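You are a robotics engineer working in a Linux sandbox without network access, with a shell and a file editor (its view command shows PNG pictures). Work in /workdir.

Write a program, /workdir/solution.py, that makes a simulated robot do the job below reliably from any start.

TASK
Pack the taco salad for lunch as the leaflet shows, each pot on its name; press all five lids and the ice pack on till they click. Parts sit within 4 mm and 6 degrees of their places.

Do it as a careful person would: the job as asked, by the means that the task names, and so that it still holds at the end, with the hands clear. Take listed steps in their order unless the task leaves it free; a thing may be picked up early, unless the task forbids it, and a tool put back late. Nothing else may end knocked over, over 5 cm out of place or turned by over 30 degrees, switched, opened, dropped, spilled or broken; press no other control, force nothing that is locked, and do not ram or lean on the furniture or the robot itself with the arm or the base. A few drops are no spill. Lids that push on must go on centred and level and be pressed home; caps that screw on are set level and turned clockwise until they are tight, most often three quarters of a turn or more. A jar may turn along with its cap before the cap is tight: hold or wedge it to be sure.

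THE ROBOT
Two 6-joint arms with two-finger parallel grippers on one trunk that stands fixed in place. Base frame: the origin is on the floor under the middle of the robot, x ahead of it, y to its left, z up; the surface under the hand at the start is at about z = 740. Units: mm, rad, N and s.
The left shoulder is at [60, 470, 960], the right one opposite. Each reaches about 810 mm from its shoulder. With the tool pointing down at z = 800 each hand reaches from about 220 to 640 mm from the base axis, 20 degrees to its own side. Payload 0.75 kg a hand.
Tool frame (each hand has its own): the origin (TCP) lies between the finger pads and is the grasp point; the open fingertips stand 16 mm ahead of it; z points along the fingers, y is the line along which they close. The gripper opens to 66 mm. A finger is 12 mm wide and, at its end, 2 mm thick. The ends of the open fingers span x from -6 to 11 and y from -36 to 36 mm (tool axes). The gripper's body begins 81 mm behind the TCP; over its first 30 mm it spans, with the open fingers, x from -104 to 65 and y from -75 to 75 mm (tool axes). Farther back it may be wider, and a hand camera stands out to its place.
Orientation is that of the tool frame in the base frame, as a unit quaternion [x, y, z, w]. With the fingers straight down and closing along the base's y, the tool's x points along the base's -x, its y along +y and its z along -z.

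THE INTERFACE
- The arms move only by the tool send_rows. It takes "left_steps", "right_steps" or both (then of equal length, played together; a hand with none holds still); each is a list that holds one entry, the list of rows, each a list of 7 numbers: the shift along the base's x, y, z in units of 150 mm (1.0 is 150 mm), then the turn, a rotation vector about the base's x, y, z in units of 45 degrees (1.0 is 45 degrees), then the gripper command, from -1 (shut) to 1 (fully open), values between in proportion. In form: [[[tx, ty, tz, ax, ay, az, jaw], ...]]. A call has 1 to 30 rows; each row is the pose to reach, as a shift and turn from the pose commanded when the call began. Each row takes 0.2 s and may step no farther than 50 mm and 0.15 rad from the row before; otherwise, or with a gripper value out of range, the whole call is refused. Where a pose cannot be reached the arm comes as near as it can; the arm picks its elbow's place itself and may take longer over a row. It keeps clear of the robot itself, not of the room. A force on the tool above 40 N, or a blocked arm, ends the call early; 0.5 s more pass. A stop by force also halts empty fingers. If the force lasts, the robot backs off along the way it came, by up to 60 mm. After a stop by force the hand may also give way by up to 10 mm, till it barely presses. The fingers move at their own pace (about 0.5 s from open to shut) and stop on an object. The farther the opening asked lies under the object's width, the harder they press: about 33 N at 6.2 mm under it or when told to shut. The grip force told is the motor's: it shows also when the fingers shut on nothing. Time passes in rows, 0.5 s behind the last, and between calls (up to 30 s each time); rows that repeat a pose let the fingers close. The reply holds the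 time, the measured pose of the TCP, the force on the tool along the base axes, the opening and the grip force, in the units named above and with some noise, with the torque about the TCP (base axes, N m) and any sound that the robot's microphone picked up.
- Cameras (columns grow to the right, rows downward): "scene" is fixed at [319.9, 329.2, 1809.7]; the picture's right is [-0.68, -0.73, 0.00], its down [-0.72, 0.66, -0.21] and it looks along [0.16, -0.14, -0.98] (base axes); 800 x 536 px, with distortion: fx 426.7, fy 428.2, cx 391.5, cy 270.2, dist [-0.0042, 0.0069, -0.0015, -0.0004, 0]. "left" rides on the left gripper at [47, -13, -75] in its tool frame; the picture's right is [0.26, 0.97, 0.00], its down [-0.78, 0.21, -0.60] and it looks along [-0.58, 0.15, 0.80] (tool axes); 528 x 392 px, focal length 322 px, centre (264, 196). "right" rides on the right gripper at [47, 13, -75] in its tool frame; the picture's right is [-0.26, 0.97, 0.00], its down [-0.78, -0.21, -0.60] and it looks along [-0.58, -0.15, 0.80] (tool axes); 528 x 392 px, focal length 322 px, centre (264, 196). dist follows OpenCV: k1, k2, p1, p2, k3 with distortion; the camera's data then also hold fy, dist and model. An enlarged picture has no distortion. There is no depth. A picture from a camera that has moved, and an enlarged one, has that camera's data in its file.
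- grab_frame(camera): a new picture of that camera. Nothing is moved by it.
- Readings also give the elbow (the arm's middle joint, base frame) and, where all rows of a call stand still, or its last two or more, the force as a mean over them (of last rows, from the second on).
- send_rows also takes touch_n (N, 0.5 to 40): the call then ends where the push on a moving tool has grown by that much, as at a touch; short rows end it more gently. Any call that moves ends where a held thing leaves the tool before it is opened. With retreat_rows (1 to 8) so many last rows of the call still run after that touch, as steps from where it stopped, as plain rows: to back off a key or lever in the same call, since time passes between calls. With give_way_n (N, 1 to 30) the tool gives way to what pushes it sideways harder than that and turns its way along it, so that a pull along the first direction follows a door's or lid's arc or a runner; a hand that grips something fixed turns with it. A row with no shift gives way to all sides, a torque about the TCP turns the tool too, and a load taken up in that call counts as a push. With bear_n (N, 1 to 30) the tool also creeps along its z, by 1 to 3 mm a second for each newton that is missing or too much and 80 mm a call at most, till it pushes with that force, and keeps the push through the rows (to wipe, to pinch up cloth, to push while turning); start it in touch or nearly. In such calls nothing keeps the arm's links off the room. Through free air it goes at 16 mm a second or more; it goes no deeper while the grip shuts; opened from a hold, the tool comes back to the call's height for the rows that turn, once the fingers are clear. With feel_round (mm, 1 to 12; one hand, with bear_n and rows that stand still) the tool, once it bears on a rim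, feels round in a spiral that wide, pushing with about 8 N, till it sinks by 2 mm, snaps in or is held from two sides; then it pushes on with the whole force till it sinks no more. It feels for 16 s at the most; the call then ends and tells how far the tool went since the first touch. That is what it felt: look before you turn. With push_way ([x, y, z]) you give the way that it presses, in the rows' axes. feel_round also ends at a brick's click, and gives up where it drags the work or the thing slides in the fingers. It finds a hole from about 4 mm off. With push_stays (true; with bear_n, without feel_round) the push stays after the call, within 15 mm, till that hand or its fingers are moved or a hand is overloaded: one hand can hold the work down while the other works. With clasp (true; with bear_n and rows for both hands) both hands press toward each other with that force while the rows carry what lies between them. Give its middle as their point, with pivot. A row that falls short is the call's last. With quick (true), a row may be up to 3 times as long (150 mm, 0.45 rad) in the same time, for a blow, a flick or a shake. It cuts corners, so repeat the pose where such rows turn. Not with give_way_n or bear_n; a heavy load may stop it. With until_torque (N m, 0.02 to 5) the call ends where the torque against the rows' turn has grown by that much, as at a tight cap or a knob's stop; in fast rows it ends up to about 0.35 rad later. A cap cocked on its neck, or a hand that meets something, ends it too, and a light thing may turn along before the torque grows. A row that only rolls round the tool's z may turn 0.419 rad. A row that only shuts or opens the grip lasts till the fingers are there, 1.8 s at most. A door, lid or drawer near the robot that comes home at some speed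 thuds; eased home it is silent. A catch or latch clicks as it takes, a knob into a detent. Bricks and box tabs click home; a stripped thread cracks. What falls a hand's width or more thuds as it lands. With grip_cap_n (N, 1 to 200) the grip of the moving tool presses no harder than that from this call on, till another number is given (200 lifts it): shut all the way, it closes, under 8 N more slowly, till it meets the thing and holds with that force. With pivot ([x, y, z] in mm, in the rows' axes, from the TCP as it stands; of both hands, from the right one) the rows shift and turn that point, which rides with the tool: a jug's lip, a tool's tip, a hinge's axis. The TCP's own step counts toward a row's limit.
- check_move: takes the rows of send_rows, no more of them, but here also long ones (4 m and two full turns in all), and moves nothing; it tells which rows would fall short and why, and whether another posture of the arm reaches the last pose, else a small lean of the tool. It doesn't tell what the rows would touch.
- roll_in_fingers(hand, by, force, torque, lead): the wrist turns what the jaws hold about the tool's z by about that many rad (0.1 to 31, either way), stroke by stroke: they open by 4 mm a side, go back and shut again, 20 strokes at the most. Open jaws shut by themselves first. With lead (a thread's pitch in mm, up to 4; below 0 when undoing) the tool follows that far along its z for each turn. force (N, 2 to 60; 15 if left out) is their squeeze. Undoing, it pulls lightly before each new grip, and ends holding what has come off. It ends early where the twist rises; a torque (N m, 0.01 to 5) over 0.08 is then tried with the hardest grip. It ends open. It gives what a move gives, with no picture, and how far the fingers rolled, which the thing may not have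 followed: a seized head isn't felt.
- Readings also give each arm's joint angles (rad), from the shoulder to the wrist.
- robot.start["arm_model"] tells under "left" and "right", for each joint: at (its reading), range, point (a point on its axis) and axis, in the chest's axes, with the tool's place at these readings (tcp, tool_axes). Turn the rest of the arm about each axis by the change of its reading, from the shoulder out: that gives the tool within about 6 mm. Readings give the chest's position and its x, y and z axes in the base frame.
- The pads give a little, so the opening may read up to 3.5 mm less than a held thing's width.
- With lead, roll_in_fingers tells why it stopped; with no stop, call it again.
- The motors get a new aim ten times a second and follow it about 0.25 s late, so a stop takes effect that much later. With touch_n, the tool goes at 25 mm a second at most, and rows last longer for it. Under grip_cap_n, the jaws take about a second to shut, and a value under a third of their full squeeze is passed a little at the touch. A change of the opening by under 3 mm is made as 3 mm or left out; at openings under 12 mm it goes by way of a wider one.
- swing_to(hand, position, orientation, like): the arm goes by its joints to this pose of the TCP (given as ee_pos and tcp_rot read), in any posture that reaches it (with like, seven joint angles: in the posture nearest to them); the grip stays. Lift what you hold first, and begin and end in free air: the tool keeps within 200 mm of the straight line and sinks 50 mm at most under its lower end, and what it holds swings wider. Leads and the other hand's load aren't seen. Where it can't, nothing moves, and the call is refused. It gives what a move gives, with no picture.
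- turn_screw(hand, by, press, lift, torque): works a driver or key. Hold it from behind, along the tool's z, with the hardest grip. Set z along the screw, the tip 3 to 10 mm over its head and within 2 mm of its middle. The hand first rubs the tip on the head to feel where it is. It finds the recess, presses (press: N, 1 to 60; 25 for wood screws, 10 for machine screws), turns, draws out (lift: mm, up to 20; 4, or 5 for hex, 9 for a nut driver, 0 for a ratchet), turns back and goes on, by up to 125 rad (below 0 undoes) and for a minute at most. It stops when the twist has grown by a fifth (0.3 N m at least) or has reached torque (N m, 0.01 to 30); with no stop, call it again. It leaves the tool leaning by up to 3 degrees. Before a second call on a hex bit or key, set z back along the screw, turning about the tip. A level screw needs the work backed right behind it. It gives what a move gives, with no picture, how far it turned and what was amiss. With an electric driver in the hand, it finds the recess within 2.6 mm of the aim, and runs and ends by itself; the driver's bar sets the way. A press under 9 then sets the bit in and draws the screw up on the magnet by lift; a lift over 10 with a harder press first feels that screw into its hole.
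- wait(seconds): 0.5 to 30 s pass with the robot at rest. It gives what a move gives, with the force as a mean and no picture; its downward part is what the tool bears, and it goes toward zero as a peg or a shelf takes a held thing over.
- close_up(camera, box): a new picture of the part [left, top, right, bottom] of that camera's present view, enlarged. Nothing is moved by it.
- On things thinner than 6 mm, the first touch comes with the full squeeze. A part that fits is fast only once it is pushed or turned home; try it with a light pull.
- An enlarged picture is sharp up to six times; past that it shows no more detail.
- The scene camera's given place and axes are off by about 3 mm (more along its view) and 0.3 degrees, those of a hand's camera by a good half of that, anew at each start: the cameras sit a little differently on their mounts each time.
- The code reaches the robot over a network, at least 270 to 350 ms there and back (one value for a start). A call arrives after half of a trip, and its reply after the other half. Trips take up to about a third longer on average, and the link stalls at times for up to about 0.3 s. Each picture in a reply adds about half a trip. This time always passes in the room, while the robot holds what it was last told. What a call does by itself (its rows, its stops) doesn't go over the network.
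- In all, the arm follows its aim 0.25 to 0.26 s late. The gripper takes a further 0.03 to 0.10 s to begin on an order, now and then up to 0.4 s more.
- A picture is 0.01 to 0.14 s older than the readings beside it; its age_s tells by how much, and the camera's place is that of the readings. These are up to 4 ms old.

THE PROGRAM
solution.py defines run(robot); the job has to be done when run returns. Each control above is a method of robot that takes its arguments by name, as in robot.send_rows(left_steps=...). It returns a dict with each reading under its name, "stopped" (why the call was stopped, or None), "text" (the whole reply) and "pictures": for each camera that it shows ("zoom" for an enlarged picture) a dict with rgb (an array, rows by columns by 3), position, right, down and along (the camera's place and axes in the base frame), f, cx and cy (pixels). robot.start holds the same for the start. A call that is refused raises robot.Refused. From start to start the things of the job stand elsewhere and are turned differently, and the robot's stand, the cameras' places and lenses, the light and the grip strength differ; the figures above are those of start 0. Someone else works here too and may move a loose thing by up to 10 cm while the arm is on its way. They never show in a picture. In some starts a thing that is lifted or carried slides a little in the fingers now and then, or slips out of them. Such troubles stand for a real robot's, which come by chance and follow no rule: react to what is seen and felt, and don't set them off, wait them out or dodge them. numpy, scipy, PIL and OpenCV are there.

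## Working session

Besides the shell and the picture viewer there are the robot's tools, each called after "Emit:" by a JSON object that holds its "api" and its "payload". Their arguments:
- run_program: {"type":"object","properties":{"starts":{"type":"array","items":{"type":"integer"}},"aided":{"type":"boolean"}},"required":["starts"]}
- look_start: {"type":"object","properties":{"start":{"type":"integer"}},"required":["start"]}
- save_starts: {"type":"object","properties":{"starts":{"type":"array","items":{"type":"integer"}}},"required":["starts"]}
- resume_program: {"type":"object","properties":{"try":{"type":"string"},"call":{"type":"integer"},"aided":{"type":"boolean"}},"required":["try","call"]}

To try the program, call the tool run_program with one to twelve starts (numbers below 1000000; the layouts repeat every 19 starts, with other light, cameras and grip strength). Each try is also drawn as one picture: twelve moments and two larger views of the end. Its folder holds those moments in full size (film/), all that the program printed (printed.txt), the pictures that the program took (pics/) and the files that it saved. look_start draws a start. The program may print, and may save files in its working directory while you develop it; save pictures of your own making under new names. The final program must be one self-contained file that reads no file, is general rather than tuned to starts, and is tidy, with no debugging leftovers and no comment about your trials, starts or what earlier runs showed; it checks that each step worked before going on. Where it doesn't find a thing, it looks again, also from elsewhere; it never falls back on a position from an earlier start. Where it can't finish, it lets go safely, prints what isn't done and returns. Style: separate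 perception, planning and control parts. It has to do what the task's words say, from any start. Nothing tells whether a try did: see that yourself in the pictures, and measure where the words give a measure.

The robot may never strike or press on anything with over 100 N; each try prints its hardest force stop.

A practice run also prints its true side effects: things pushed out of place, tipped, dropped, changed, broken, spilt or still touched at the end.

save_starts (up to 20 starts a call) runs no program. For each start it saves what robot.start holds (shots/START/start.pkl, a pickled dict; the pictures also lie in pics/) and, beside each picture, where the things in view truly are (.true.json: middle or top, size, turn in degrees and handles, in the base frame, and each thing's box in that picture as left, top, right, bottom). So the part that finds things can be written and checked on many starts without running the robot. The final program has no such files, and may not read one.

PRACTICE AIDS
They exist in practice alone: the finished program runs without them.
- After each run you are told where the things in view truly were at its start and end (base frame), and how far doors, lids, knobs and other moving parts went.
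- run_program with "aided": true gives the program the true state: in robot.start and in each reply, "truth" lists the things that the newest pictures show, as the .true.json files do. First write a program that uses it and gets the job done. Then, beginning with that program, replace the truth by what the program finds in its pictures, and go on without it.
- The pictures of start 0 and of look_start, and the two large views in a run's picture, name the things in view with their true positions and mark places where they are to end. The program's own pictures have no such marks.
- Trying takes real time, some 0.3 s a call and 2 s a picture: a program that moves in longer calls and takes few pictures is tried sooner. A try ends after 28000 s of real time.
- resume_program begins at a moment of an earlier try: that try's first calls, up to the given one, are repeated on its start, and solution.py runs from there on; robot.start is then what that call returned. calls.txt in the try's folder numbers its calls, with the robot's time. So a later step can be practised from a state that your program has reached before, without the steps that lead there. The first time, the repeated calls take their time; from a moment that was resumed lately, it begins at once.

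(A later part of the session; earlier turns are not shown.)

```bash
cd /workdir; cat src/10_geometry* src/20_shapes*
```

```text
import itertools
from dataclasses import dataclass, field, replace
from functools import partial

import cv2
import numpy as np
from scipy.linalg import block_diag
from scipy.ndimage import maximum_filter1d
from scipy.spatial.transform import Rotation


class Trouble(Exception):
    """A step went wrong in a way that may be mended by looking again and repeating it."""


# =====================================================================================================
# Geometry. Poses are 4 x 4 matrices, in mm and rad.
# =====================================================================================================

X, Y, Z = np.eye(3)
DEG = np.pi / 180


def turn(vector):
    """The rotation matrix of a rotation vector."""
    return cv2.Rodrigues(np.asarray(vector, float))[0]


def turn_vector(matrix):
    return Rotation.from_matrix(matrix).as_rotvec()


def pose_of(position=(0, 0, 0), rotation=np.eye(3)):
    pose = np.eye(4)
    pose[:3, :3], pose[:3, 3] = rotation, position
    return pose


def flat_pose(position, yaw=0.0):
    return pose_of(position, turn(Z * yaw))


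def spin(yaw):
    return flat_pose((0, 0, 0), yaw)


def inverse(pose):
    return pose_of(-pose[:3, :3].T @ pose[:3, 3], pose[:3, :3].T)


def carry(pose, points):
    return np.asarray(points, float) @ pose[:3, :3].T + pose[:3, 3]


def nudged(pose, step):
    """The pose shifted by step[:3] and turned about its own origin by step[3:], in the outer axes."""
    return pose_of(pose[:3, 3] + step[:3], turn(step[3:]) @ pose[:3, :3])


def step_between(first, second):
    return np.r_[second[:3, 3] - first[:3, 3], turn_vector(second[:3, :3] @ first[:3, :3].T)]


def lever(pose, point):
    """How a step of the pose, in its own axes, moves something that rides on it at this point."""
    rotation = pose[:3, :3]
    return np.block([[rotation, np.cross(rotation.T, point - pose[:3, 3]).T], [np.zeros((3, 3)), rotation]])


def raised(pose, height):
    return pose_of(pose[:3, 3] + Z * height, pose[:3, :3])


def yaw_of(pose):
    return np.arctan2(pose[1, 0] - pose[0, 1], pose[0, 0] + pose[1, 1])


def tilt_of(pose):
    return np.arccos(np.clip(pose[2, 2], -1, 1))


def levelled(pose):
    return flat_pose(pose[:3, 3], yaw_of(pose))


def apart(first, second):
    """The horizontal distance between two poses."""
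    return np.linalg.norm(first[:2, 3] - second[:2, 3])


def unit(vectors):
    return vectors / np.maximum(np.linalg.norm(vectors, axis=-1, keepdims=True), 1e-9)


def wrapped(angle, period=2 * np.pi):
    return (angle + period / 2) % period - period / 2


def angle_about(axis, first, second):
    """The turn about the axis that takes the first vector nearest to the second."""
    return np.arctan2(axis @ np.cross(first, second), first @ second - (axis @ first) * (axis @ second))


def angle_between(first, second):
    return np.arccos(np.clip(unit(first) @ unit(second), -1, 1))


def orthonormal(matrix):
    left, _, right = np.linalg.svd(np.asarray(matrix, float))
    return left @ right


def hand_rotation(heading, lean):
    """Fingers down, closing across the heading and leaning toward it, with the camera behind them."""
    return turn(Z * heading) @ turn(-Y * lean) @ np.diag([-1.0, 1, -1])


def spread_of(sideways, height, tilt, yaw):
    """The covariance of a pose step, from standard deviations in mm and degrees."""
    return np.diag(np.square([sideways, sideways, height, tilt * DEG, tilt * DEG, yaw * DEG]))


def outline(half_x, half_y, radius, z, centre=(0, 0), spacing=4.0):
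    """Points and outward normals round a level rounded rectangle; a circle if all three sizes agree."""
    core = np.array([half_x - radius, half_y - radius])
    points, normals = [], []
    for quarter, signs in enumerate([(1, 1), (-1, 1), (-1, -1), (1, -1)]):
        corner = core * signs
        count = int(round(radius * np.pi / 2 / spacing))
        for angle in (quarter + (np.arange(count) + 0.5) / max(count, 1)) * np.pi / 2:
            normals.append([np.cos(angle), np.sin(angle)])
            points.append(corner + radius * np.array(normals[-1]))
        normal = np.round([np.cos((quarter + 1) * np.pi / 2), np.sin((quarter + 1) * np.pi / 2)])
        length = 2 * core[quarter % 2]
        count = int(round(length / spacing))
        for share in (np.arange(count) + 0.5) / max(count, 1):
            normals.append(normal)
            points.append(corner + radius * normal + share * length * np.array([-normal[1], normal[0]]))
    points = np.array(points) + centre
    return np.c_[points, np.full(len(points), z)], np.c_[normals, np.zeros(len(points))]


# =====================================================================================================
# The parts and the hand: their sizes and the edges that a camera sees of them.
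# A part's frame lies in the middle of its underside, with x along its length.
# =====================================================================================================

TABLE = 740.0
HAND_CAMERA = {
    'left': pose_of([47, -12.6, -75], orthonormal([[0.2569, -0.7759, -0.5761], [0.9664, 0.2061, 0.1534], [0, -0.5962, 0.8028]])),
    'right': pose_of([47, 12.6, -75], orthonormal([[-0.2569, -0.7759, -0.5761], [0.9664, -0.2061, -0.1534], [0, -0.5962, 0.8028]])),
}
FILLINGS = {'MINCE': (-0.59, 0.2, 0.29), 'BEANS': (-0.87, 0.32, -0.2),
            'TOMATO': (-0.62, 0.81, 0.2), 'CHEESE': (-0.06, 0.04, 0.69)}
FINGER_END = np.array([3.5, 0, 16.0])       # the middle between the fingertips, in the tool frame


@dataclass
class Edges:
    """Points on an edge. The sign tells whether the channel rises or falls outward (0: either); with a
    width the edge is a thin line, and the sign tells whether it is light or dark."""
    points: np.ndarray
    outward: np.ndarray
    along: np.ndarray
    channel: str
    sign: int
    contrast: float
    width: float = 0.0

    def where(self, keep):
        return replace(self, points=self.points[keep], outward=self.outward[keep], along=self.along[keep])


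def level_edges(contour, keep, *look):
    points, outward = contour
    keep = np.broadcast_to(keep, len(points))
    return Edges(points[keep], outward[keep], np.cross(Z, outward[keep]), *look)


def straight_edges(start, end, outward, count, *look):
    start, end = np.array(start, float), np.array(end, float)
    points = start + (end - start) * ((np.arange(count) + 0.5) / count)[:, None]
    return Edges(points, np.tile(outward, (count, 1)), np.tile(unit(end - start), (count, 1)), *look)


def facing(contour, eye):
    """The cosine between a wall's outward normal and the way to the eye."""
    return np.sum(unit(eye - contour[0]) * contour[1], 1)


def side_edges(radius, low, high, eye, count, *look):
    """The two sides of an upright cylinder, as the eye sees them."""
    distance = np.hypot(*eye[:2])
    if distance < 1.3 * radius:
        return []
    angles = np.arctan2(eye[1], eye[0]) + np.arccos(radius / distance) * np.array([1, -1])
    return [straight_edges(radius * normal + Z * low, radius * normal + Z * high, normal, count, *look)
            for normal in np.c_[np.cos(angles), np.sin(angles), [0, 0]]]


def rounded_edges(half, height, radius, centre, eye, *look):
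    """The outline of a box with rounded edges, as the eye sees it."""
    edges = []
    for z, up in ((height - radius, 1), (radius, -1)):
        points, outward = outline(half[0] - radius, half[1] - radius, 0, z, centre, radius * 0.65)
        grazing = unit(np.cross(np.cross(Z, outward), eye - points))
        grazing *= np.sign(np.sum(grazing * outward, 1))[:, None]
        edges.append(level_edges((points + radius * grazing, outward), up * grazing[:, 2] > 0, *look))
    return edges


def finger_hulls(opening):
    blade = [[x, y, z] for z, xs, ys in ((16, (-1.5, 8.5), (1, 3)), (-24, (-9.5, 16.5), (1, 18))) for x in xs for y in ys]
    root = [[x, y, z] for z, xs, ys in ((-24, (-9.5, 16.5), (3, 18)), (-50, (-14, 17), (3, 27))) for x in xs for y in ys]
    carriage = [[x, y, z] for x, z in ((22, -38), (21, -55), (-20, -38), (-20, -55), (13, -28)) for y in (7, 65)]
    return [(np.array(hull) + Y * opening / 2) * [1, side, 1] for side in (1, -1) for hull in (blade, root, carriage)]


def hand_points(opening):
    """Points on the outside of the hand, in the tool frame."""
    blade = [[3.5 + x * (6 + 0.19 * up), opening / 2 + y * (2 + 0.41 * up), 16 - up]
             for up in np.arange(0, 45, 2.0) for x in (-1, 0, 1) for y in (0, 1)]
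    carriage = list(itertools.product(np.linspace(-21, 21, 4), opening / 2 + np.linspace(10, 42, 5), [-34]))
    camera = list(itertools.product([30, 50, 68], np.linspace(0, 35, 3), [-66]))
    body = list(itertools.product(np.linspace(-104, 65, 9), np.linspace(0, 75, 4), [-81]))
    points = np.array(blade + carriage + camera + body)
    return np.vstack([points, points * [1, -1, 1]])


class Fingers:
    """The open fingers, in the tool frame."""

    def __init__(self, opening):
        self.half = opening / 2

    def edges(self, eye):
        edges = []
        for side in (1, -1):
            y = side * self.half
            edges += [straight_edges([-1.45, y, 16], [8.4, y, 16], -side * Y, 6, 'light', 1, 20),
                      straight_edges([-1.45, y, 16], [-9.85, y, -24], -X - side * Y, 14, 'light', 1, 20),
                      straight_edges([8.4, y + side * 1.3, 16], [16.6, y + side * 18.15, -24], X + Z, 14, 'light', 1, 20)]
        return edges


def outline_distance(points, half, corner):
    """The signed distance from a rounded rectangle, seen from above."""
    beyond = np.abs(points[..., :2]) - half + corner
    return np.linalg.norm(np.maximum(beyond, 0), axis=-1) + np.minimum(beyond.max(-1), 0) - corner


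def box_distance(points, half, corner, height, centre=(0, 0), wall=None):
    """The signed distance from an upright box with rounded corners, or from its wall alone."""
    sideways = outline_distance(points[..., :2] - centre, half, corner)
    if wall:
        sideways = np.abs(sideways + wall / 2) - wall / 2
    above = points[..., 2] - height
    return np.hypot(np.maximum(sideways, 0), np.maximum(above, 0)) + np.minimum(np.maximum(sideways, above), 0)


class Shape:
    """A part, bounded by a rounded box."""
    half = (0.0, 0.0)
    corner = 0.0
    height = 0.0
    turns = (0.0, np.pi)            # the turns about z that leave it looking the same
    colour = None                   # against the table: log brightness, log red / green, log green / blue
    large = False                   # a large part lies flat on the table itself
    least_match = 1.0               # of colour and edges together, out of 2, for it to count as found

    @property
    def face(self):
        """The half sizes, the corner radius and the height of the patch that shows its colour from above."""
        return self.half, self.corner, self.height

    def contour(self, z, inset=0.0, spacing=5.0):
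        return outline(self.half[0] - inset, self.half[1] - inset, max(self.corner - inset, 0), z, spacing=spacing)

    def distance(self, points):
        return box_distance(points, self.half, self.corner, self.height)

    def hulls(self, pose):
        return [carry(pose, np.vstack([self.contour(z, spacing=8)[0] for z in (0, self.height)]))]

    def silhouette(self, eye, *look, spacing=5.0):
        """The outline against the background: the top edge on the far side, the bottom one on the near."""
        top, bottom = self.contour(self.height, spacing=spacing), self.contour(0, spacing=spacing)
        return [level_edges(top, facing(top, eye) < 0, *look), level_edges(bottom, facing(bottom, eye) >= 0, *look)]


class Holder(Shape):
    """The labels read along x."""
    half, corner, height = (95.5, 75.5), 10.5, 2.2
    colour, large = (-0.62, -0.25, -0.44), True
    wells = np.array([[-55, 42], [55, 42], [-55, -42], [55, -42]], float)
    ring_inner, ring_outer, ring_top = 23.5, 26.9, 11.6
    label_half, label_shift, label_z = (21.2, 7.8), 3.0, 2.8
    bar_half, bar_top = (19.0, 5.7), 19.0
    post_x, post_half, cradle_floor, post_top = 22.0, (3.0, 10.5), 30.0, 37.5

    def shows_in_well(self, points, well, eye):
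        """Whether the eye sees these points of a label over the ring round it."""
        over_ring = points + (eye - points) * (self.ring_top - self.label_z) / (eye[2] - self.label_z)
        return np.linalg.norm(over_ring[..., :2] - well, axis=-1) < self.ring_inner - 1

    def edges(self, eye):
        edges = self.silhouette(eye, 'light', 1, 12, spacing=7)
        for well in self.wells:
            label = outline(*self.label_half, 0, self.label_z, well + [0, self.label_shift])
            inner = outline(*[self.ring_inner] * 3, self.ring_top, well, 7)
            outer = outline(*[self.ring_outer] * 3, self.ring_top, well, 7)
            foot = outline(*[self.ring_outer] * 3, self.height, well, 7)
            edges += [level_edges(label, self.shows_in_well(label[0], well, eye), 'light', -1, 25),
                      level_edges(inner, facing(inner, eye) < -0.2, 'light', 1, 4),
                      level_edges(outer, facing(outer, eye) > 0.2, 'light', -1, 4),
                      level_edges(foot, facing(foot, eye) > 0.2, 'light', 1, 4)]
        return edges

    def distance(self, points):
        folded = np.concatenate([np.abs(points[..., :2]), points[..., 2:]], -1)
        return np.min([super().distance(points), box_distance(points, self.bar_half, 0, self.bar_top),
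                       box_distance(folded, self.post_half, 0, self.post_top, (self.post_x, 0)),
                       box_distance(folded, [self.ring_outer] * 2, self.ring_outer, self.ring_top, self.wells[1])], 0)


class TubLid(Shape):
    half, corner, height = (104.0, 84.0), 13.3, 11.1
    colour, large = (-0.43, 0.45, 0.85), True
    frame_half, frame_corner, frame_wall, frame_top = (58.45, 26.65), 7.5, 3.0, 21.2

    def frame(self, z, inset=0.0):
        return outline(self.frame_half[0] - inset, self.frame_half[1] - inset, self.frame_corner - inset, z)

    def edges(self, eye):
        top = self.contour(self.height)
        edges = self.silhouette(eye, 'orange', -1, 15)
        edges.append(level_edges(top, facing(top, eye) > 0.2, 'light', -1, 6))
        for z, sign in ((self.frame_top, -1), (self.height, 1)):
            outer, inner = self.frame(z), self.frame(z, self.frame_wall)
            edges += [level_edges(outer, facing(outer, eye) > 0.2, 'light', sign, 5),
                      level_edges(inner, facing(inner, eye) < -0.2, 'light', -sign, 5)]
        return edges

    def distance(self, points):
        frame = box_distance(points, self.frame_half, self.frame_corner, self.frame_top, wall=self.frame_wall)
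        return np.minimum(super().distance(points), frame)


class PotLid(Shape):
    half, corner, height = (26.65, 26.65), 26.65, 11.9
    turns = np.arange(24) * np.pi / 12
    colour = (0.6, -0.2, -0.38)

    def edges(self, eye):
        top, bottom = self.contour(self.height, spacing=2.5), self.contour(0, spacing=4)
        return [level_edges(top, True, 'blue', -1, 15),
                level_edges(bottom, facing(bottom, eye) > 0.25, 'light', 0, 10)]


class Pot(Shape):
    half, corner, height = (23.0, 23.0), 23.0, 41.6
    turns = PotLid.turns
    face, least_match = ((20.0, 20.0), 20.0, 32.0), 0.75
    wall = 1.4

    def __init__(self, colour):
        self.colour = colour

    def edges(self, eye):
        rim, foot = self.contour(self.height, self.wall / 2, 2.5), self.contour(0.8, spacing=2.5)
        return [level_edges(rim, True, 'blue', 1, 3, self.wall),
                level_edges(foot, facing(foot, eye) > 0.05, 'blue', -1, 6),
                *side_edges(self.half[0], 3, self.height - 3, eye, 10, 'blue', -1, 6)]


class IcePack(Shape):
    half, corner, height = (55.0, 23.0), 5.0, 22.6
    colour = (0.17, -0.71, -0.69)

    def edges(self, eye):
        return rounded_edges(self.half, self.height, self.corner, (0, 0), eye, 'clear', -1, 15)


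class Fork(Shape):
    """The tines point along x."""
    half, corner, height = (68.0, 11.0), 2.8, 11.3
    turns = (0.0,)
    colour = (-0.28, -1.29, -0.38)
    face = (68.0, 6.5), 2.8, 7.0
    handle_half, handle_middle = (47.0, 5.5), (-20.5, 0)
    head_half, head_middle, head_top = (20.0, 11.0), (48.0, 0), 3.0

    def edges(self, eye):
        handle = rounded_edges(self.handle_half, self.height, self.corner, self.handle_middle, eye, 'teal', -1, 15)
        edges = [edge.where(edge.points[:, 0] < 23) for edge in handle]
        for side in (1, -1):
            z = self.head_top / 2 if side * eye[1] > self.half[1] else self.head_top
            corners = np.array([[29.5, 5.7, z], [38, 11, z], [46, 11, z], [66, 10, z]]) * [1, side, 1]
            edges += [straight_edges(start, end, side * Y, 5, 'teal', -1, 15) for start, end in zip(corners, corners[1:])]
        return edges

    def distance(self, points):
        return np.minimum(box_distance(points, self.handle_half, 0, self.height, self.handle_middle),
                          box_distance(points, self.head_half, 0, self.head_top, self.head_middle))

    def hulls(self, pose):
        boxes = (self.handle_half, self.handle_middle, self.height), (self.head_half, self.head_middle, self.head_top)
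        return [carry(pose, np.vstack([outline(*half, 0, z, middle)[0] for z in (0, top)])) for half, middle, top in boxes]


class Tub(Shape):
    half, corner, height = (100.1, 80.1), 11.8, 89.7
    colour, large = (0.13, -0.29, 0.22), True
    face = (97.0, 77.0), 10.0, 20.0
    wall = 3.2
    ledge = 34.0                    # the height at which the holder rests

    def edges(self, eye):
        foot = self.contour(0)
        return [level_edges(self.contour(self.height), True, 'blue', -1, 5),
                level_edges(self.contour(self.height, self.wall), True, 'blue', 1, 3),
                level_edges(foot, facing(foot, eye) > 0.1, 'blue', -1, 12)]

    def distance(self, points):
        return box_distance(points, self.half, self.corner, self.height, wall=self.wall)


class Board(Shape):
    corner, height, large, least_match = 12.0, 7.0, True, 0.75

    def __init__(self, half, colour=None):
        self.half, self.colour = half, colour

    def edges(self, eye):
        look = ('light', 0, 5) if self.colour is None else ('clear', -1, 12)
        return self.silhouette(eye, *look, spacing=8)


class Group(Shape):
    """Parts that may hide one another, and others that may hide them, as (shape, pose in the group's frame)."""

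    def __init__(self, members, bystanders=()):
        self.members, self.bystanders = members, list(bystanders)

    def edges(self, eye):
        edges = []
        for index, (shape, pose) in enumerate(self.members):
            others = self.members[:index] + self.members[index + 1:] + self.bystanders
            for edge in shape.edges(carry(inverse(pose), eye)):
                points = carry(pose, edge.points)
                rays = points[:, None] + unit(eye - points)[:, None] * np.arange(2, 60, 4)[:, None]
                seen = np.ones(len(points), bool)
                for other, place in others:
                    seen &= other.distance(carry(inverse(place), rays)).min(1) > 0
                edges.append(replace(edge, points=points, outward=edge.outward @ pose[:3, :3].T,
                                     along=edge.along @ pose[:3, :3].T).where(seen))
        return edges
```

```bash
cd /workdir; cat src/30_fitting* src/35_estimation* src/40_finding*
```

```text
# =====================================================================================================
# Perception: pictures, and fitting a part's edges to them
# =====================================================================================================

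CHANNELS = {
    'light': lambda r, g, b: (r + g + b) / 3,
    'blue': lambda r, g, b: b,
    'clear': lambda r, g, b: 200 * (b - r) / (r + b + 20),
    'orange': lambda r, g, b: 400 * (r - g) / (r + g + 20),
    'teal': lambda r, g, b: 200 * (g - r) / (r + g + 20),
    'leaf': lambda r, g, b: 200 * (g - b) / (g + b + 20) + 400 * (g - r) / (r + g + 20),
}


class Picture:
    """An undistorted picture with its camera's pose, and the hulls that are known to block its view."""

    def __init__(self, shot, pose=None):
        self.rgb = np.asarray(shot['rgb'])
        if pose is None:
            pose = pose_of(shot['position'], orthonormal(np.transpose([shot['right'], shot['down'], shot['along']])))
        self.pose = self.told = pose
        self.carrier = self.mount = None
        self.focal = shot['f']
        self.centre = np.array([shot['cx'], shot['cy']]) - 0.5
        self.blocked = np.zeros(self.rgb.shape[:2], np.uint8)
        self._channels = {}

    def fix_to(self, carrier):
        """Note the frame on which the camera rides, so that the picture can follow corrections to it."""
        self.carrier, self.mount = carrier, inverse(carrier.pose) @ self.pose
        return self

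    def channel(self, name):
        if name not in self._channels:
            smooth = cv2.GaussianBlur(self.rgb.astype(np.float32), (0, 0), 0.7)
            self._channels[name] = CHANNELS[name](*cv2.split(smooth))
        return self._channels[name]

    def project(self, points):
        local = (points - self.pose[:3, 3]) @ self.pose[:3, :3]
        return self.focal * local[..., :2] / np.maximum(local[..., 2:], 2.0) + self.centre

    def mask_of(self, hulls, margin):
        """The blocked pixels, with those of these hulls (arrays of points) and a margin in mm round them."""
        mask = self.blocked.copy()
        for hull in hulls:
            depth = (hull - self.pose[:3, 3]) @ self.pose[:3, 2]
            if depth.max() > 10:
                polygon = cv2.convexHull(np.clip(self.project(hull), -2e4, 2e4).astype(np.int32))
                cv2.fillConvexPoly(mask, polygon, 1)
                cv2.polylines(mask, [polygon], True, 1, int(2 * margin * self.focal / depth.max()) + 3)
        return mask

    def shows(self, pixels, mask):
        height, width = mask.shape
        inside = np.all((pixels > 2) & (pixels < [width - 3, height - 3]), axis=-1)
        columns, rows = np.moveaxis(np.where(inside[..., None], pixels, 0).astype(int), -1, 0)
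        return inside & (mask[rows, columns] == 0)

    def sees(self, points, mask):
        return self.shows(self.project(points), mask) & ((points - self.pose[:3, 3]) @ self.pose[:3, 2] > 20)


def sample(image, pixels):
    pixels = pixels.astype(np.float32)
    return cv2.remap(image, pixels[..., 0], pixels[..., 1], cv2.INTER_LINEAR, borderMode=cv2.BORDER_REPLICATE)


@dataclass
class Fit:
    """A pose found in a picture, how firmly the edges hold it and which way they still pull it, and how
    many of the edge points sought were found."""
    pose: np.ndarray
    information: np.ndarray = field(default_factory=lambda: np.zeros((6, 6)))
    pull: np.ndarray = field(default_factory=lambda: np.zeros(6))
    found: int = 0
    sought: int = 0

    @property
    def support(self):
        return self.found / max(self.sought, 1)

    @property
    def merit(self):
        return self.found - (self.sought - self.found) / 2

    def evidence(self, expected):
        return self.pull + self.information @ step_between(expected, self.pose)

    def surprise(self, expected, spread):
        """The squared number of standard deviations between this and a pose expected with that covariance."""
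        weighted = np.linalg.solve(np.eye(6) + self.information @ spread, self.evidence(expected))
        left = step_between(expected, self.pose) - spread @ weighted
        return weighted @ spread @ weighted + left @ self.information @ left


def edge_responses(picture, shape, pose, mask, offsets):
    """For each visible edge point: the edge's strength at these pixel offsets across it, and how a pose
    step moves it across."""
    eye = carry(inverse(pose), picture.pose[:3, 3])
    responses, slopes = [np.zeros((0, len(offsets)))], [np.zeros((0, 6))]
    for edges in shape.edges(eye):
        points = carry(pose, edges.points)
        seen = picture.sees(points, mask)
        if not seen.any():
            continue
        points = points[seen]
        pixels = picture.project(points)
        gain = np.stack([picture.project(points + 0.1 * axis) - pixels for axis in (X, Y, Z)], -1) * 10
        along = unit(np.einsum('nij,nj->ni', gain, edges.along[seen] @ pose[:3, :3].T))
        across = along[:, ::-1] * [1, -1]
        outward = np.einsum('ni,nij,nj->n', across, gain, edges.outward[seen] @ pose[:3, :3].T)
        across *= np.where(outward < 0, -1, 1)[:, None]
        slope = np.einsum('ni,nij->nj', across, gain)
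        line = pixels[:, None] + offsets[:, None] * across[:, None]
        image = picture.channel(edges.channel)

        def level(shift):
            shifted = line + np.reshape(shift, (-1, 1, 1)) * across[:, None]
            return sum(sample(image, shifted + k * along[:, None]) for k in (-2, -1, 0, 1, 2)) / 5

        if edges.width:
            gap = edges.width * np.linalg.norm(slope, axis=1) / 2 + 1.5
            sides = level(gap), level(-gap)
            response = level(0.0) - 0.7 * np.maximum(*sides) - 0.3 * np.minimum(*sides)
        else:
            response = level(1.0) - level(-1.0)
        response = response * edges.sign if edges.sign else np.abs(response)
        responses.append(np.where(picture.shows(line, mask), response / edges.contrast, 0))
        slopes.append(np.c_[slope, np.cross(points - pose[:3, 3], slope)])
    return np.vstack(responses), np.vstack(slopes)


def search_step(response, slopes, offsets, start, spread):
    """The pose step that puts most edge points on edges, by a narrowing random search."""
    random = np.random.default_rng(0)
    merit = np.clip(response, 0, None)
    merit = merit / (merit + 1)
    stiffness = np.linalg.inv(spread)
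    rows = np.arange(len(merit))
    steps = np.vstack([np.zeros(6), start + random.normal(size=(1500, 6)) @ np.linalg.cholesky(spread).T])
    for slack in (5, 3, 2, 1, 0):
        wide = maximum_filter1d(merit, 2 * slack + 1) + maximum_filter1d(merit, slack | 1)
        wide[:, [0, -1]] = 0
        columns = np.clip(np.rint(steps @ slopes.T - offsets[0]), 0, len(offsets) - 1).astype(int)
        score = wide[rows, columns].mean(1) - 0.004 * np.sum((steps - start) @ stiffness * (steps - start), 1)
        best = steps[np.argsort(-score)[:25]]
        near = np.linalg.inv(slopes.T @ slopes / len(slopes) / (0.4 * slack + 0.2) ** 2 + 4 * stiffness)
        steps = np.vstack([best, np.repeat(best, 30, 0) + random.normal(size=(750, 6)) @ np.linalg.cholesky(near).T])
    return best[0]


def fit_pose(picture, shape, guess, spread, hulls=(), margin=1.5):
    """Fit the shape's edges to the picture, starting from a guess with this covariance."""
    mask = picture.mask_of(hulls, margin)
    pose = guess
    for reach in (36, 12):
        offsets = np.arange(-reach, reach + 1.0)
        response, slopes = edge_responses(picture, shape, pose, mask, offsets)
        if len(slopes) < 8:
            return Fit(guess)
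        pose = nudged(pose, search_step(response, slopes, offsets, step_between(pose, guess), spread))
    stiffness = np.linalg.inv(spread)
    offsets = np.arange(-3.5, 3.6, 0.5)
    for tolerance in (1.5, 1.0, 0.7):
        response, slopes = edge_responses(picture, shape, pose, mask, offsets)
        if len(slopes) < 8:
            return Fit(guess)
        peaks = 1 + np.argmax((response * np.exp(-(offsets / (3 * tolerance)) ** 2))[:, 1:-1], 1)
        before, peak, after = (response[np.arange(len(peaks)), peaks + k] for k in (-1, 0, 1))
        shifts = offsets[peaks] + 0.5 * np.clip((before - after) / np.minimum(2 * (before + after) - 4 * peak, -1e-6), -1, 1)
        strength = np.where(peak > 0.5, np.minimum(peak, 1.5) / 1.5, 0)
        home, step = step_between(pose, guess), np.zeros(6)
        for _ in range(6):
            misses = shifts - slopes @ step
            weights = strength / (1 + (misses / tolerance) ** 2) ** 2
            information = slopes.T @ (slopes * weights[:, None])
            step = np.linalg.solve(information + stiffness, slopes.T @ (weights * shifts) + stiffness @ home)
        pose = nudged(pose, step)
    return Fit(pose, information, slopes.T @ (weights * shifts) - information @ step,
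               int(np.sum((np.abs(misses) < 1.2) & (peak > 0.7))), len(misses))


# =====================================================================================================
# Perception: what is known of the poses, and how well
# =====================================================================================================

class Frame:
    """An estimated pose, kept in the frame of the base that it rides on. Its error is a step in its own axes."""

    def __init__(self, local=None):
        self.local, self.base = local, None

    @property
    def pose(self):
        return self.local if self.base is None else self.base.pose @ self.local

    @property
    def root(self):
        return self if self.base is None else self.base.root

    def rides_on(self, other):
        return self is other or (self.base is not None and self.base.rides_on(other))

    def effect(self, point):
        return lever(self.pose, point)

    def correct(self, step):
        self.local = self.local @ pose_of(step[:3], turn(step[3:]))


class Part(Frame):
    def __init__(self, name, shape):
        super().__init__()
        self.name, self.shape = name, shape
        self.checked = False        # whether it has been seen to sit well on its base

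    def distance(self, points):
        return self.shape.distance(carry(inverse(self.pose), points))

    def lies_over(self, shape, pose):
        """Whether the part's middle is within the outline of that shape at that pose."""
        return outline_distance(carry(inverse(pose), self.pose[:3, 3]), shape.half, shape.corner) < 0


class Hand(Frame):
    """Where a hand truly is, from its readings and a model of their error.

    The parameters: a shift in the base frame, a shift in the tool frame, offsets of the six joints, further
    offsets of the joints that only turn the hand, and a small pose step that holds near this posture alone.
    """
    SPREAD = np.diag(np.square(np.r_[4, 4, 4, 2, 2, 2, np.full(6, 0.6 * DEG), np.array([0.3, 0.5, 0.5, 4, 4, 5]) * DEG,
                                     np.full(3, 0.6), np.full(3, 0.15 * DEG)]))

    def __init__(self, chain):
        super().__init__()
        self.chain = chain
        self.values = np.zeros(len(self.SPREAD))
        self.joints = self.reading = None
        self.seen_at = np.zeros(6)

    def error(self, joints, values=None):
        """The pose step from the read pose of the hand to the true one."""
        values = self.values if values is None else values
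        read = self.chain.forward(joints)
        position = self.chain.forward(joints + values[6:12])[:3, 3] + values[:3] + read[:3, :3] @ values[3:6]
        rotation = self.chain.forward(joints + values[6:12] + values[12:18])[:3, :3]
        return step_between(read, pose_of(position, rotation)) + values[18:]

    def take(self, joints, reading):
        self.joints, self.reading = joints, reading
        self.local = nudged(reading, self.error(joints))

    def effect(self, point):
        error = self.error(self.joints)
        slopes = np.transpose([(self.error(self.joints, self.values + 1e-4 * axis) - error) / 1e-4
                               for axis in np.eye(len(self.values))])
        return lever(pose_of(self.pose[:3, 3]), point) @ slopes

    def correct(self, step):
        self.values = self.values + step
        self.take(self.joints, self.reading)

    def fade(self):
        """Forget of the local pose step as much as the arm has moved since the last call; return the shares kept."""
        kept = np.ones(len(self.values))
        kept[18:] = np.exp(-np.linalg.norm(self.joints - self.seen_at) / 0.8)
        self.seen_at = self.joints
        self.correct(self.values * (kept - 1))
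        return kept


class Filter:
    """One Kalman filter for the errors of all frames, so that each picture corrects both hand and part."""

    def __init__(self):
        self.slots, self.spread = {}, np.zeros((0, 0))

    def loosen(self, frame, spread, kept=1.0):
        """Add to a frame's covariance, after scaling down its old error."""
        if frame not in self.slots:
            self.slots[frame] = slice(len(self.spread), len(self.spread) + len(spread))
            self.spread = np.pad(self.spread, (0, len(spread)))
        slot = self.slots[frame]
        self.spread[slot] *= np.reshape(kept, (-1, 1))
        self.spread[:, slot] *= kept
        self.spread[slot, slot] += spread

    def slopes(self, frame, point):
        """How the errors move something that rides on this frame at this point."""
        slopes = np.zeros((6, len(self.spread)))
        while frame is not None:
            slopes[:, self.slots[frame]] = frame.effect(point)
            frame = frame.base
        return slopes

    def update(self, slopes, information, evidence, noise):
        """Take in a measurement, given in information form and with this further noise."""
        reach = self.spread @ slopes.T
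        gain = reach @ np.linalg.inv(np.eye(6) + information @ (slopes @ reach + noise))
        self.spread = self.spread - gain @ information @ reach.T
        self.spread = (self.spread + self.spread.T) / 2
        for frame, slot in self.slots.items():
            frame.correct(gain[slot] @ evidence)


# =====================================================================================================
# Perception: searching the table
# =====================================================================================================

WORK_AREA = np.array([[200.0, -520], [860, 620]])
LOOKING_DOWN = np.array([[0, -1.0, 0], [-1, 0, 0], [0, 0, -1]])
SCAN_SCALE, SEARCH_SCALE = 0.8, 2.4         # mm a pixel
COLOUR_TOLERANCE = np.array([0.25, 0.15, 0.17])


def table_grid(z, scale):
    x, y = np.meshgrid(*(np.arange(high, low, -scale) for low, high in WORK_AREA.T), indexing='ij')
    return np.dstack([x, y, np.full_like(x, z)])


def view_from_above(pictures):
    """Pictures from one place, joined and turned as if the camera had looked straight down.
    Each is laid over those before it, with their exposure."""
    eye, points = pictures[0].pose[:3, 3], table_grid(TABLE, SCAN_SCALE)
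    rgb, blocked = np.zeros(points.shape, np.uint8), np.ones(points.shape[:2], np.uint8)
    for picture in pictures:
        shown = picture.sees(points, picture.blocked) & pictures[0].sees(points, pictures[0].blocked)
        colours, overlap = sample(picture.rgb, picture.project(points)), shown & (blocked == 0)
        gain = (rgb[overlap].mean(0) + 1) / (colours[overlap].mean(0) + 1) if overlap.any() else 1
        rgb[shown], blocked[shown] = np.minimum(colours[shown] * gain, 255), 0
    cy, cx = (WORK_AREA[1] - eye[:2]) / SCAN_SCALE + 0.5
    view = Picture(dict(rgb=rgb, f=(eye[2] - TABLE) / SCAN_SCALE, cx=cx, cy=cy), pose_of(eye, LOOKING_DOWN))
    view.blocked = blocked
    return view


def scan_table(robot, camera, whole):
    """A sharp view from above of all that this picture shows of the table, made of enlarged pictures."""
    size = np.array(whole.rgb.shape[1::-1])
    grid = table_grid(TABLE, 50)
    grid = grid[whole.sees(grid, whole.blocked)]
    pixels = whole.project(grid)
    zoom = np.median((grid - whole.pose[:3, 3]) @ whole.pose[:3, 2]) / whole.focal / SCAN_SCALE
    tile = size / np.clip(zoom, 1, 5)
    low, span = pixels.min(0), np.maximum(np.ptp(pixels, axis=0) - tile, 0)
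    counts = np.ceil(span / (0.94 * tile)).astype(int) + 1
    pictures = [whole]
    for corner in itertools.product(*map(np.linspace, low, low + span, counts)):
        corner = np.minimum(corner, size - tile)
        if np.any(np.all((pixels >= corner) & (pixels <= corner + tile), 1)):
            box = [int(value) for value in np.r_[corner, corner + tile]]
            pictures.append(Picture(robot.close_up(camera=camera, box=box)['pictures']['zoom']))
            pictures[-1].pose = whole.pose @ inverse(whole.told) @ pictures[-1].told
    return view_from_above(pictures)


def colour_likeness(view, colour):
    """How near each pixel is to this colour, which is given against that of the wooden table."""
    red, green, blue = cv2.split(np.log(cv2.GaussianBlur(view.rgb, (0, 0), 2) + np.float32(12)))
    colours = np.dstack([(red + green + blue) / 3, red - green, green - blue])
    wood = (view.blocked == 0) & np.all((colours > [4.1, 0.05, 0.15]) & (colours < [5.5, 0.45, 0.75]), -1)
    table = np.median(colours[wood][::20], 0) if wood.any() else np.array([4.85, 0.2, 0.4])
    tolerance = COLOUR_TOLERANCE + 0.15 * np.abs(colour)
    return 1 / (1 + np.sum(((colours - table - colour) / tolerance) ** 2, -1, dtype=np.float32) / 4) ** 2


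def sharp_steps(view):
    """How much of a sharp edge between wood and wood each pixel shows; the soft grain counts for little."""
    light = np.log(view.channel('light') + 12)
    wood = cv2.erode(colour_likeness(view, (-0.1, 0, 0)), np.ones((9, 9))) > 0.3
    return np.minimum(np.abs(light - cv2.GaussianBlur(light, (0, 0), 2)) / 0.025, 1) * wood


def likely_poses(view, shape, floor, hulls):
    """The few poses on this floor at which the view looks most like the part, leaving out these hulls.
    A part without a colour of its own is sought by its outline."""
    half, corner, height = shape.face
    points = table_grid(floor + height, SEARCH_SCALE)
    likeness = sharp_steps(view) if shape.colour is None else colour_likeness(view, shape.colour)
    likeness = sample(cv2.blur(likeness, (3, 3)), view.project(points)) * view.sees(points, view.mask_of(hulls, 0))
    reach = int((np.hypot(*half) + 12) / SEARCH_SCALE)
    patch = np.moveaxis(np.mgrid[reach:-reach - 1:-1, reach:-reach - 1:-1], 0, -1) * SEARCH_SCALE
    yaws = [0.0] if len(shape.turns) > 2 else np.arange(0, np.pi, (2 if shape.colour is None else 5) * DEG)
    scores = []
    for yaw in yaws:
        outside = outline_distance(patch @ turn(Z * yaw)[:2, :2], half, corner)
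        inner = np.abs(outside) < 2.2 if shape.colour is None else (outside < -1) & (outside > -22)
        outer = (outside > 4) & (outside < 11)
        scores.append(cv2.filter2D(likeness, -1, inner / inner.sum() - outer / outer.sum(), borderType=cv2.BORDER_CONSTANT))
    best, poses = np.max(scores, 0), []
    for _ in range(4):
        row, column = np.unravel_index(np.argmax(best), best.shape)
        if best[row, column] > 0.1:
            yaw = yaws[np.argmax([score[row, column] for score in scores])]
            poses.append((best[row, column], flat_pose([*points[row, column, :2], floor], yaw)))
        best[np.linalg.norm(points - points[row, column], axis=-1) < 1.2 * half[0]] = 0
    return poses


def printed(word, width):
    """The word in bold letters, as ink on a label of 160 x 52 pixels."""
    ink = cv2.putText(np.zeros((80, 360), np.uint8), word, (10, 60), cv2.FONT_HERSHEY_SIMPLEX, 2, 255, 8)
    left, top, length, height = cv2.boundingRect(ink)
    scale = width / length
    warp = np.array([[scale, 0, 80 - scale * (left + length / 2)], [0, scale, 26 - scale * (top + height / 2)]])
    return cv2.GaussianBlur(cv2.warpAffine(ink.astype(np.float32), warp, (160, 52)), (0, 0), 2)


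def label_scores(picture, holder):
    """How well each of the holder's labels (rows) reads as each filling's name (columns)."""
    pose = holder.pose
    x, y = np.meshgrid(np.arange(-20, 20, 0.25), np.arange(6.5, -6.5, -0.25))
    scores = np.zeros((4, 4))
    for row, well in enumerate(Holder.wells):
        points = np.dstack([x + well[0], y + well[1] + Holder.label_shift, np.full_like(x, Holder.label_z)])
        shown = holder.shape.shows_in_well(points, well, carry(inverse(pose), picture.pose[:3, 3]))
        shown &= picture.sees(carry(pose, points), picture.blocked)
        if shown.mean() > 0.5:
            light = sample(picture.channel('light'), picture.project(carry(pose, points)))[shown]
            for column, word in enumerate(FILLINGS):
                inks = [np.roll(printed(word, width), shift, 1)[shown] for width in range(136, 157, 4) for shift in (-3, 0, 3)]
                scores[row, column] = max(unit(ink - ink.mean()) @ unit(light.mean() - light) for ink in inks)
    return scores


def read_names(scores):
    """The name on each of the holder's labels, from their scores in several pictures."""
    means = np.sum(scores, 0) / np.maximum(np.count_nonzero(scores, 0), 1)
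    order = max(itertools.permutations(range(4)), key=lambda order: means[range(4), order].sum())
    if np.sort(means[range(4), order])[1] < 0.45:
        raise Trouble('the labels on the holder cannot be read')
    return [list(FILLINGS)[index] for index in order]
```

```bash
cd /workdir; cat src/45_sight*
```

```text
# =====================================================================================================
# Perception: the things of the job, and what pictures tell about them
# =====================================================================================================

SEARCH_MARGIN = spread_of(1, 1, 0.3, 0.3)
LEAST_SUPPORT = 0.55
MOST_SURPRISE = 25.0
IN_FINGERS = np.diag(np.square([0.8, 0.3, 0.8, 0.5 * DEG, 1 * DEG, 0.5 * DEG]))       # in the tool's axes
SLID_IN_FINGERS = np.diag(np.square([5, 0.5, 5, 2 * DEG, 9 * DEG, 2 * DEG]))


def doubt_about(shape, sideways, height, tilt):
    return spread_of(sideways, height, tilt, min(sideways / shape.half[0] / DEG, 20))


def fit_noise(picture, shape, fit):
    """The part of a fit's error that more edge points would not lessen. It is largest along the line of sight."""
    sight = fit.pose[:3, 3] - picture.pose[:3, 3]
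    distance = np.linalg.norm(sight)
    blur = (0.1 + 0.3 * distance / picture.focal) * (1 + 180 * (1 - fit.support) ** 2 / np.sqrt(fit.found))
    noise = spread_of(blur, blur, *[0.1 + blur / shape.half[0] / DEG / 2] * 2)
    noise[:3, :3] += np.outer(sight, sight) * (blur / 2 / min(shape.half)) ** 2
    return noise


def find_mount(arm):
    """Where the camera sits on the hand, from the open fingers in its picture; None if they do not show."""
    picture = Picture(arm.grab_frame(), HAND_CAMERA[arm.side])
    fit = fit_pose(picture, Fingers(arm.opening), np.eye(4), spread_of(2, 2, 0.25, 0.25))
    return inverse(fit.pose) @ HAND_CAMERA[arm.side] if fit.support > 0.6 else None


@dataclass
class Sighting:
    """A fit made on the assumption that this frame has moved by a step with the covariance `doubt`."""
    fit: Fit
    surprise: float
    frame: Frame
    doubt: np.ndarray

    def beats(self, other, margin):
        if self.fit.support < 0.7 or self.fit.found < 15:
            return False
        gain = (self.fit.merit - other.fit.merit) / self.fit.sought
        return gain > margin or (gain > -0.08 and other.surprise > max(self.surprise, MOST_SURPRISE))


class World:
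    def __init__(self, hands):
        self.tub, self.holder = Part('tub', Tub()), Part('holder', Holder())
        self.pots = {name: Part(f'{name.lower()} pot', Pot(colour)) for name, colour in FILLINGS.items()}
        self.lids = [Part('pot lid', PotLid()) for _ in self.pots]
        self.fork, self.tub_lid, self.ice = Part('fork', Fork()), Part('tub lid', TubLid()), Part('ice pack', IcePack())
        self.boards = [Part('grey board', Board((145.0, 85.0), (0.12, -0.26, -0.43))), Part('wooden board', Board((110.0, 80.0)))]
        self.everything = [self.tub_lid, self.holder, self.tub, *self.lids, self.ice, self.fork, *self.pots.values(), *self.boards]
        self.filter, self.scene = Filter(), Frame()
        for hand in hands:
            self.filter.loosen(hand, Hand.SPREAD)

    @property
    def parts(self):
        """All that lies at a known place and is not in a hand."""
        return [part for part in self.everything if part.local is not None and isinstance(part.root, Part)]

    def others(self, part):
        return [other for other in self.parts if not other.rides_on(part)]

    def put(self, part, pose, spread, base=None):
        """Start the part's estimate anew."""
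        part.base, part.local = base, pose if base is None else inverse(base.pose) @ pose
        part.checked = False
        self.filter.loosen(part, spread, kept=0)

    def lose(self, part):
        part.base, part.local, part.checked = None, None, False

    def put_in_hand(self, part, hand, grip):
        """The pads have squared and centred the part that was taken with this grip."""
        held = inverse(hand.pose) @ part.pose
        pinch = carry(held, grip[:3, 3])
        squared = pose_of(pinch * [1, 0, 1], turn(np.cross(held[:3, :3] @ grip[:3, 1], Y))) @ pose_of(-pinch) @ held
        to_part = lever(inverse(squared), np.zeros(3))
        self.put(part, hand.pose @ squared, to_part @ IN_FINGERS @ to_part.T, hand)

    def jostle(self, part):
        """Something touched the part, so that the large parts under it may have slid a little."""
        while part is not None:
            if part.shape.large:
                self.filter.loosen(part, doubt_about(part.shape, 1, 0, 0))
            part = part.base

    # ---- pictures

    def photograph(self, arm):
        """A picture from a hand camera, with the fingers masked."""
        picture = Picture(arm.grab_frame())
        kept = arm.hand.fade()
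        self.filter.loosen(arm.hand, Hand.SPREAD * (1 - kept ** 2), kept)
        picture.pose = arm.pose @ arm.mount
        fingers = finger_hulls(arm.grip.handle.width if arm.holding else arm.opening)
        picture.blocked = picture.mask_of([carry(arm.pose, hull) for hull in fingers], 0.7)
        return picture.fix_to(arm.hand)

    def scan_by_hand(self, arm):
        return scan_table(arm.robot, arm.side, self.photograph(arm)).fix_to(arm.hand)

    def scan_by_scene_camera(self, robot):
        picture = Picture(robot.grab_frame(camera='scene')['pictures']['scene'])
        if self.scene.local is None:
            self.scene.local = picture.told
            self.filter.loosen(self.scene, spread_of(4, 8, 0.35, 0.35))
        picture.pose = self.scene.pose
        return scan_table(robot, 'scene', picture).fix_to(self.scene)

    # ---- measuring

    def appearance(self, part):
        """The part's edges, with those of what sits well on the holder, less what other parts hide."""
        if isinstance(part.root, Hand):
            return part.shape
        members = [part] + [other for other in self.parts if part is self.holder and other.checked
                            and other is not part and other.rides_on(part)]
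        bystanders = [other for other in self.parts if other not in members + self.boards + [self.tub]
                      and apart(other.pose, part.pose) < other.shape.half[0] + part.shape.half[0] + 30]
        to_part = inverse(part.pose)
        return Group(*([(other.shape, to_part @ other.pose) for other in parts] for parts in (members, bystanders)))

    def held_hulls(self, part):
        loads = [other for other in self.everything if other is not part and isinstance(other.root, Hand)]
        return [hull for load in loads for hull in load.shape.hulls(load.pose)]

    def doubts(self, part):
        """The ways in which the part may be farther from its estimate than was thought: (frame, covariance)."""
        if isinstance(part.root, Hand):
            to_part = lever(inverse(part.local), np.zeros(3))
            return [(part, to_part @ SLID_IN_FINGERS @ to_part.T * scale) for scale in (0.1, 1)]
        doubts = [(part.root, doubt_about(part.root.shape, 7, 0, 0))]
        if not part.checked and (part.base is not None or not part.shape.large):
            doubts.append((part, doubt_about(part.shape, 5, 5, 3 if part.shape.large else 9)))
        return doubts

    def slopes(self, picture, part, point):
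        return self.filter.slopes(part, point) - self.filter.slopes(picture.carrier, point)

    def absorb(self, picture, part, fit):
        noise = fit_noise(picture, part.shape, fit)
        swing = 0.12 * angle_between(part.pose[:3, 2], fit.pose[:3, 2])
        noise += np.diag(np.repeat([swing * np.linalg.norm(fit.pose[:3, 3] - picture.pose[:3, 3]), swing], 3) ** 2)
        self.filter.update(self.slopes(picture, part, fit.pose[:3, 3]), fit.information, fit.evidence(part.pose), noise)
        picture.pose = picture.carrier.pose @ picture.mount

    def measure(self, picture, part):
        """Correct the estimates from the part's edges near where it is expected. Returns True if it is
        seen there, False if it is not, and None if too little of that place is in view to tell.
        It takes a good view and a clearly better fit to show that the part has moved."""
        shape, pose, hulls = self.appearance(part), part.pose, self.held_hulls(part)
        slopes = self.slopes(picture, part, pose[:3, 3])
        held = isinstance(part.root, Hand)

        def attempt(frame, doubt):
            effect = frame.effect(pose[:3, 3])
            spread = slopes @ self.filter.spread @ slopes.T + effect @ doubt @ effect.T
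            fit = fit_pose(picture, shape, pose, 2 * spread + SEARCH_MARGIN, hulls)
            surprise = fit.surprise(pose, spread + fit_noise(picture, part.shape, fit)) if fit.support >= LEAST_SUPPORT else np.inf
            return Sighting(fit, surprise, frame, doubt)

        best = attempt(part, np.zeros((6, 6)))
        glimpse = best.fit.sought < (12 if held else 45)
        if glimpse and (best.fit.found < 15 or best.surprise > MOST_SURPRISE):
            return None
        for frame, doubt in self.doubts(part):
            if not glimpse and (best.fit.support < 0.93 + 0.04 * held or best.surprise > MOST_SURPRISE):
                other = attempt(frame, doubt)
                best = other if other.beats(best, 0.06 if held else 0.25) else best
        if best.surprise == np.inf:
            return False
        self.filter.loosen(best.frame, best.doubt)
        self.absorb(picture, part, best.fit)
        return True

    # ---- finding

    def landmark(self, part):
        """What shows best where this loose part is: itself, or the topmost large part on it."""
        return next((other for other in (self.tub_lid, self.holder) if other.rides_on(part)), part)

    def find(self, view, part, found):
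        """Seek a loose part all over the view, apart from those found already; return whether it is there."""
        mark = self.landmark(part)
        shape = mark.shape if mark is part else self.appearance(mark)
        floor = mark.pose[2, 3] if mark is not part else TABLE if part.shape.large else TABLE + 5
        hulls = [hull for other in found if other not in self.boards for hull in other.shape.hulls(other.pose)]
        options = []
        for score, pose in likely_poses(view, mark.shape, floor, hulls):
            if part in self.boards and sum(other.lies_over(part.shape, pose) for other in found) < 2:
                continue
            slopes = self.filter.slopes(view.carrier, pose[:3, 3])
            camera = slopes @ self.filter.spread @ slopes.T
            sight = (pose - view.pose)[:3, 3] / (pose - view.pose)[2, 3]
            spread = spread_of(5, 2, 0.2, 3) + block_diag(np.outer(sight, sight) * camera[2, 2], camera[3:, 3:])
            for yaw in (0, np.pi)[:1 + (len(mark.shape.turns) <= 2)]:
                fit = fit_pose(view, shape, pose @ spin(yaw), spread, hulls if part in self.boards else ())
                as_before = mark.local is not None and fit.pose[:3, 0] @ mark.pose[:3, 0] > 0
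                if fit.found >= 25 and score + fit.support > mark.shape.least_match:
                    options.append((score + fit.support + 0.06 * as_before, fit))
        if not options:
            return False
        fit = max(options, key=lambda option: option[0])[1]
        pose = flat_pose([*fit.pose[:2, 3], floor], yaw_of(fit.pose))
        if mark is not part:
            pose = levelled(pose @ inverse(mark.pose) @ part.pose)
        self.put(part, pose, doubt_about(part.shape, 100, *((0.3, 0.05) if part.shape.large else (3, 1))))
        self.absorb(view, mark, fit)
        return True

    def find_all(self, view, missing):
        """Look for these loose parts, first where they were and then everywhere; return those still missing."""
        missing = [part for part in missing if part.local is None or not self.measure(view, self.landmark(part))]
        for part in list(missing):
            if self.find(view, part, [other for other in self.parts if other.root not in missing]):
                missing.remove(part)
        return missing
```

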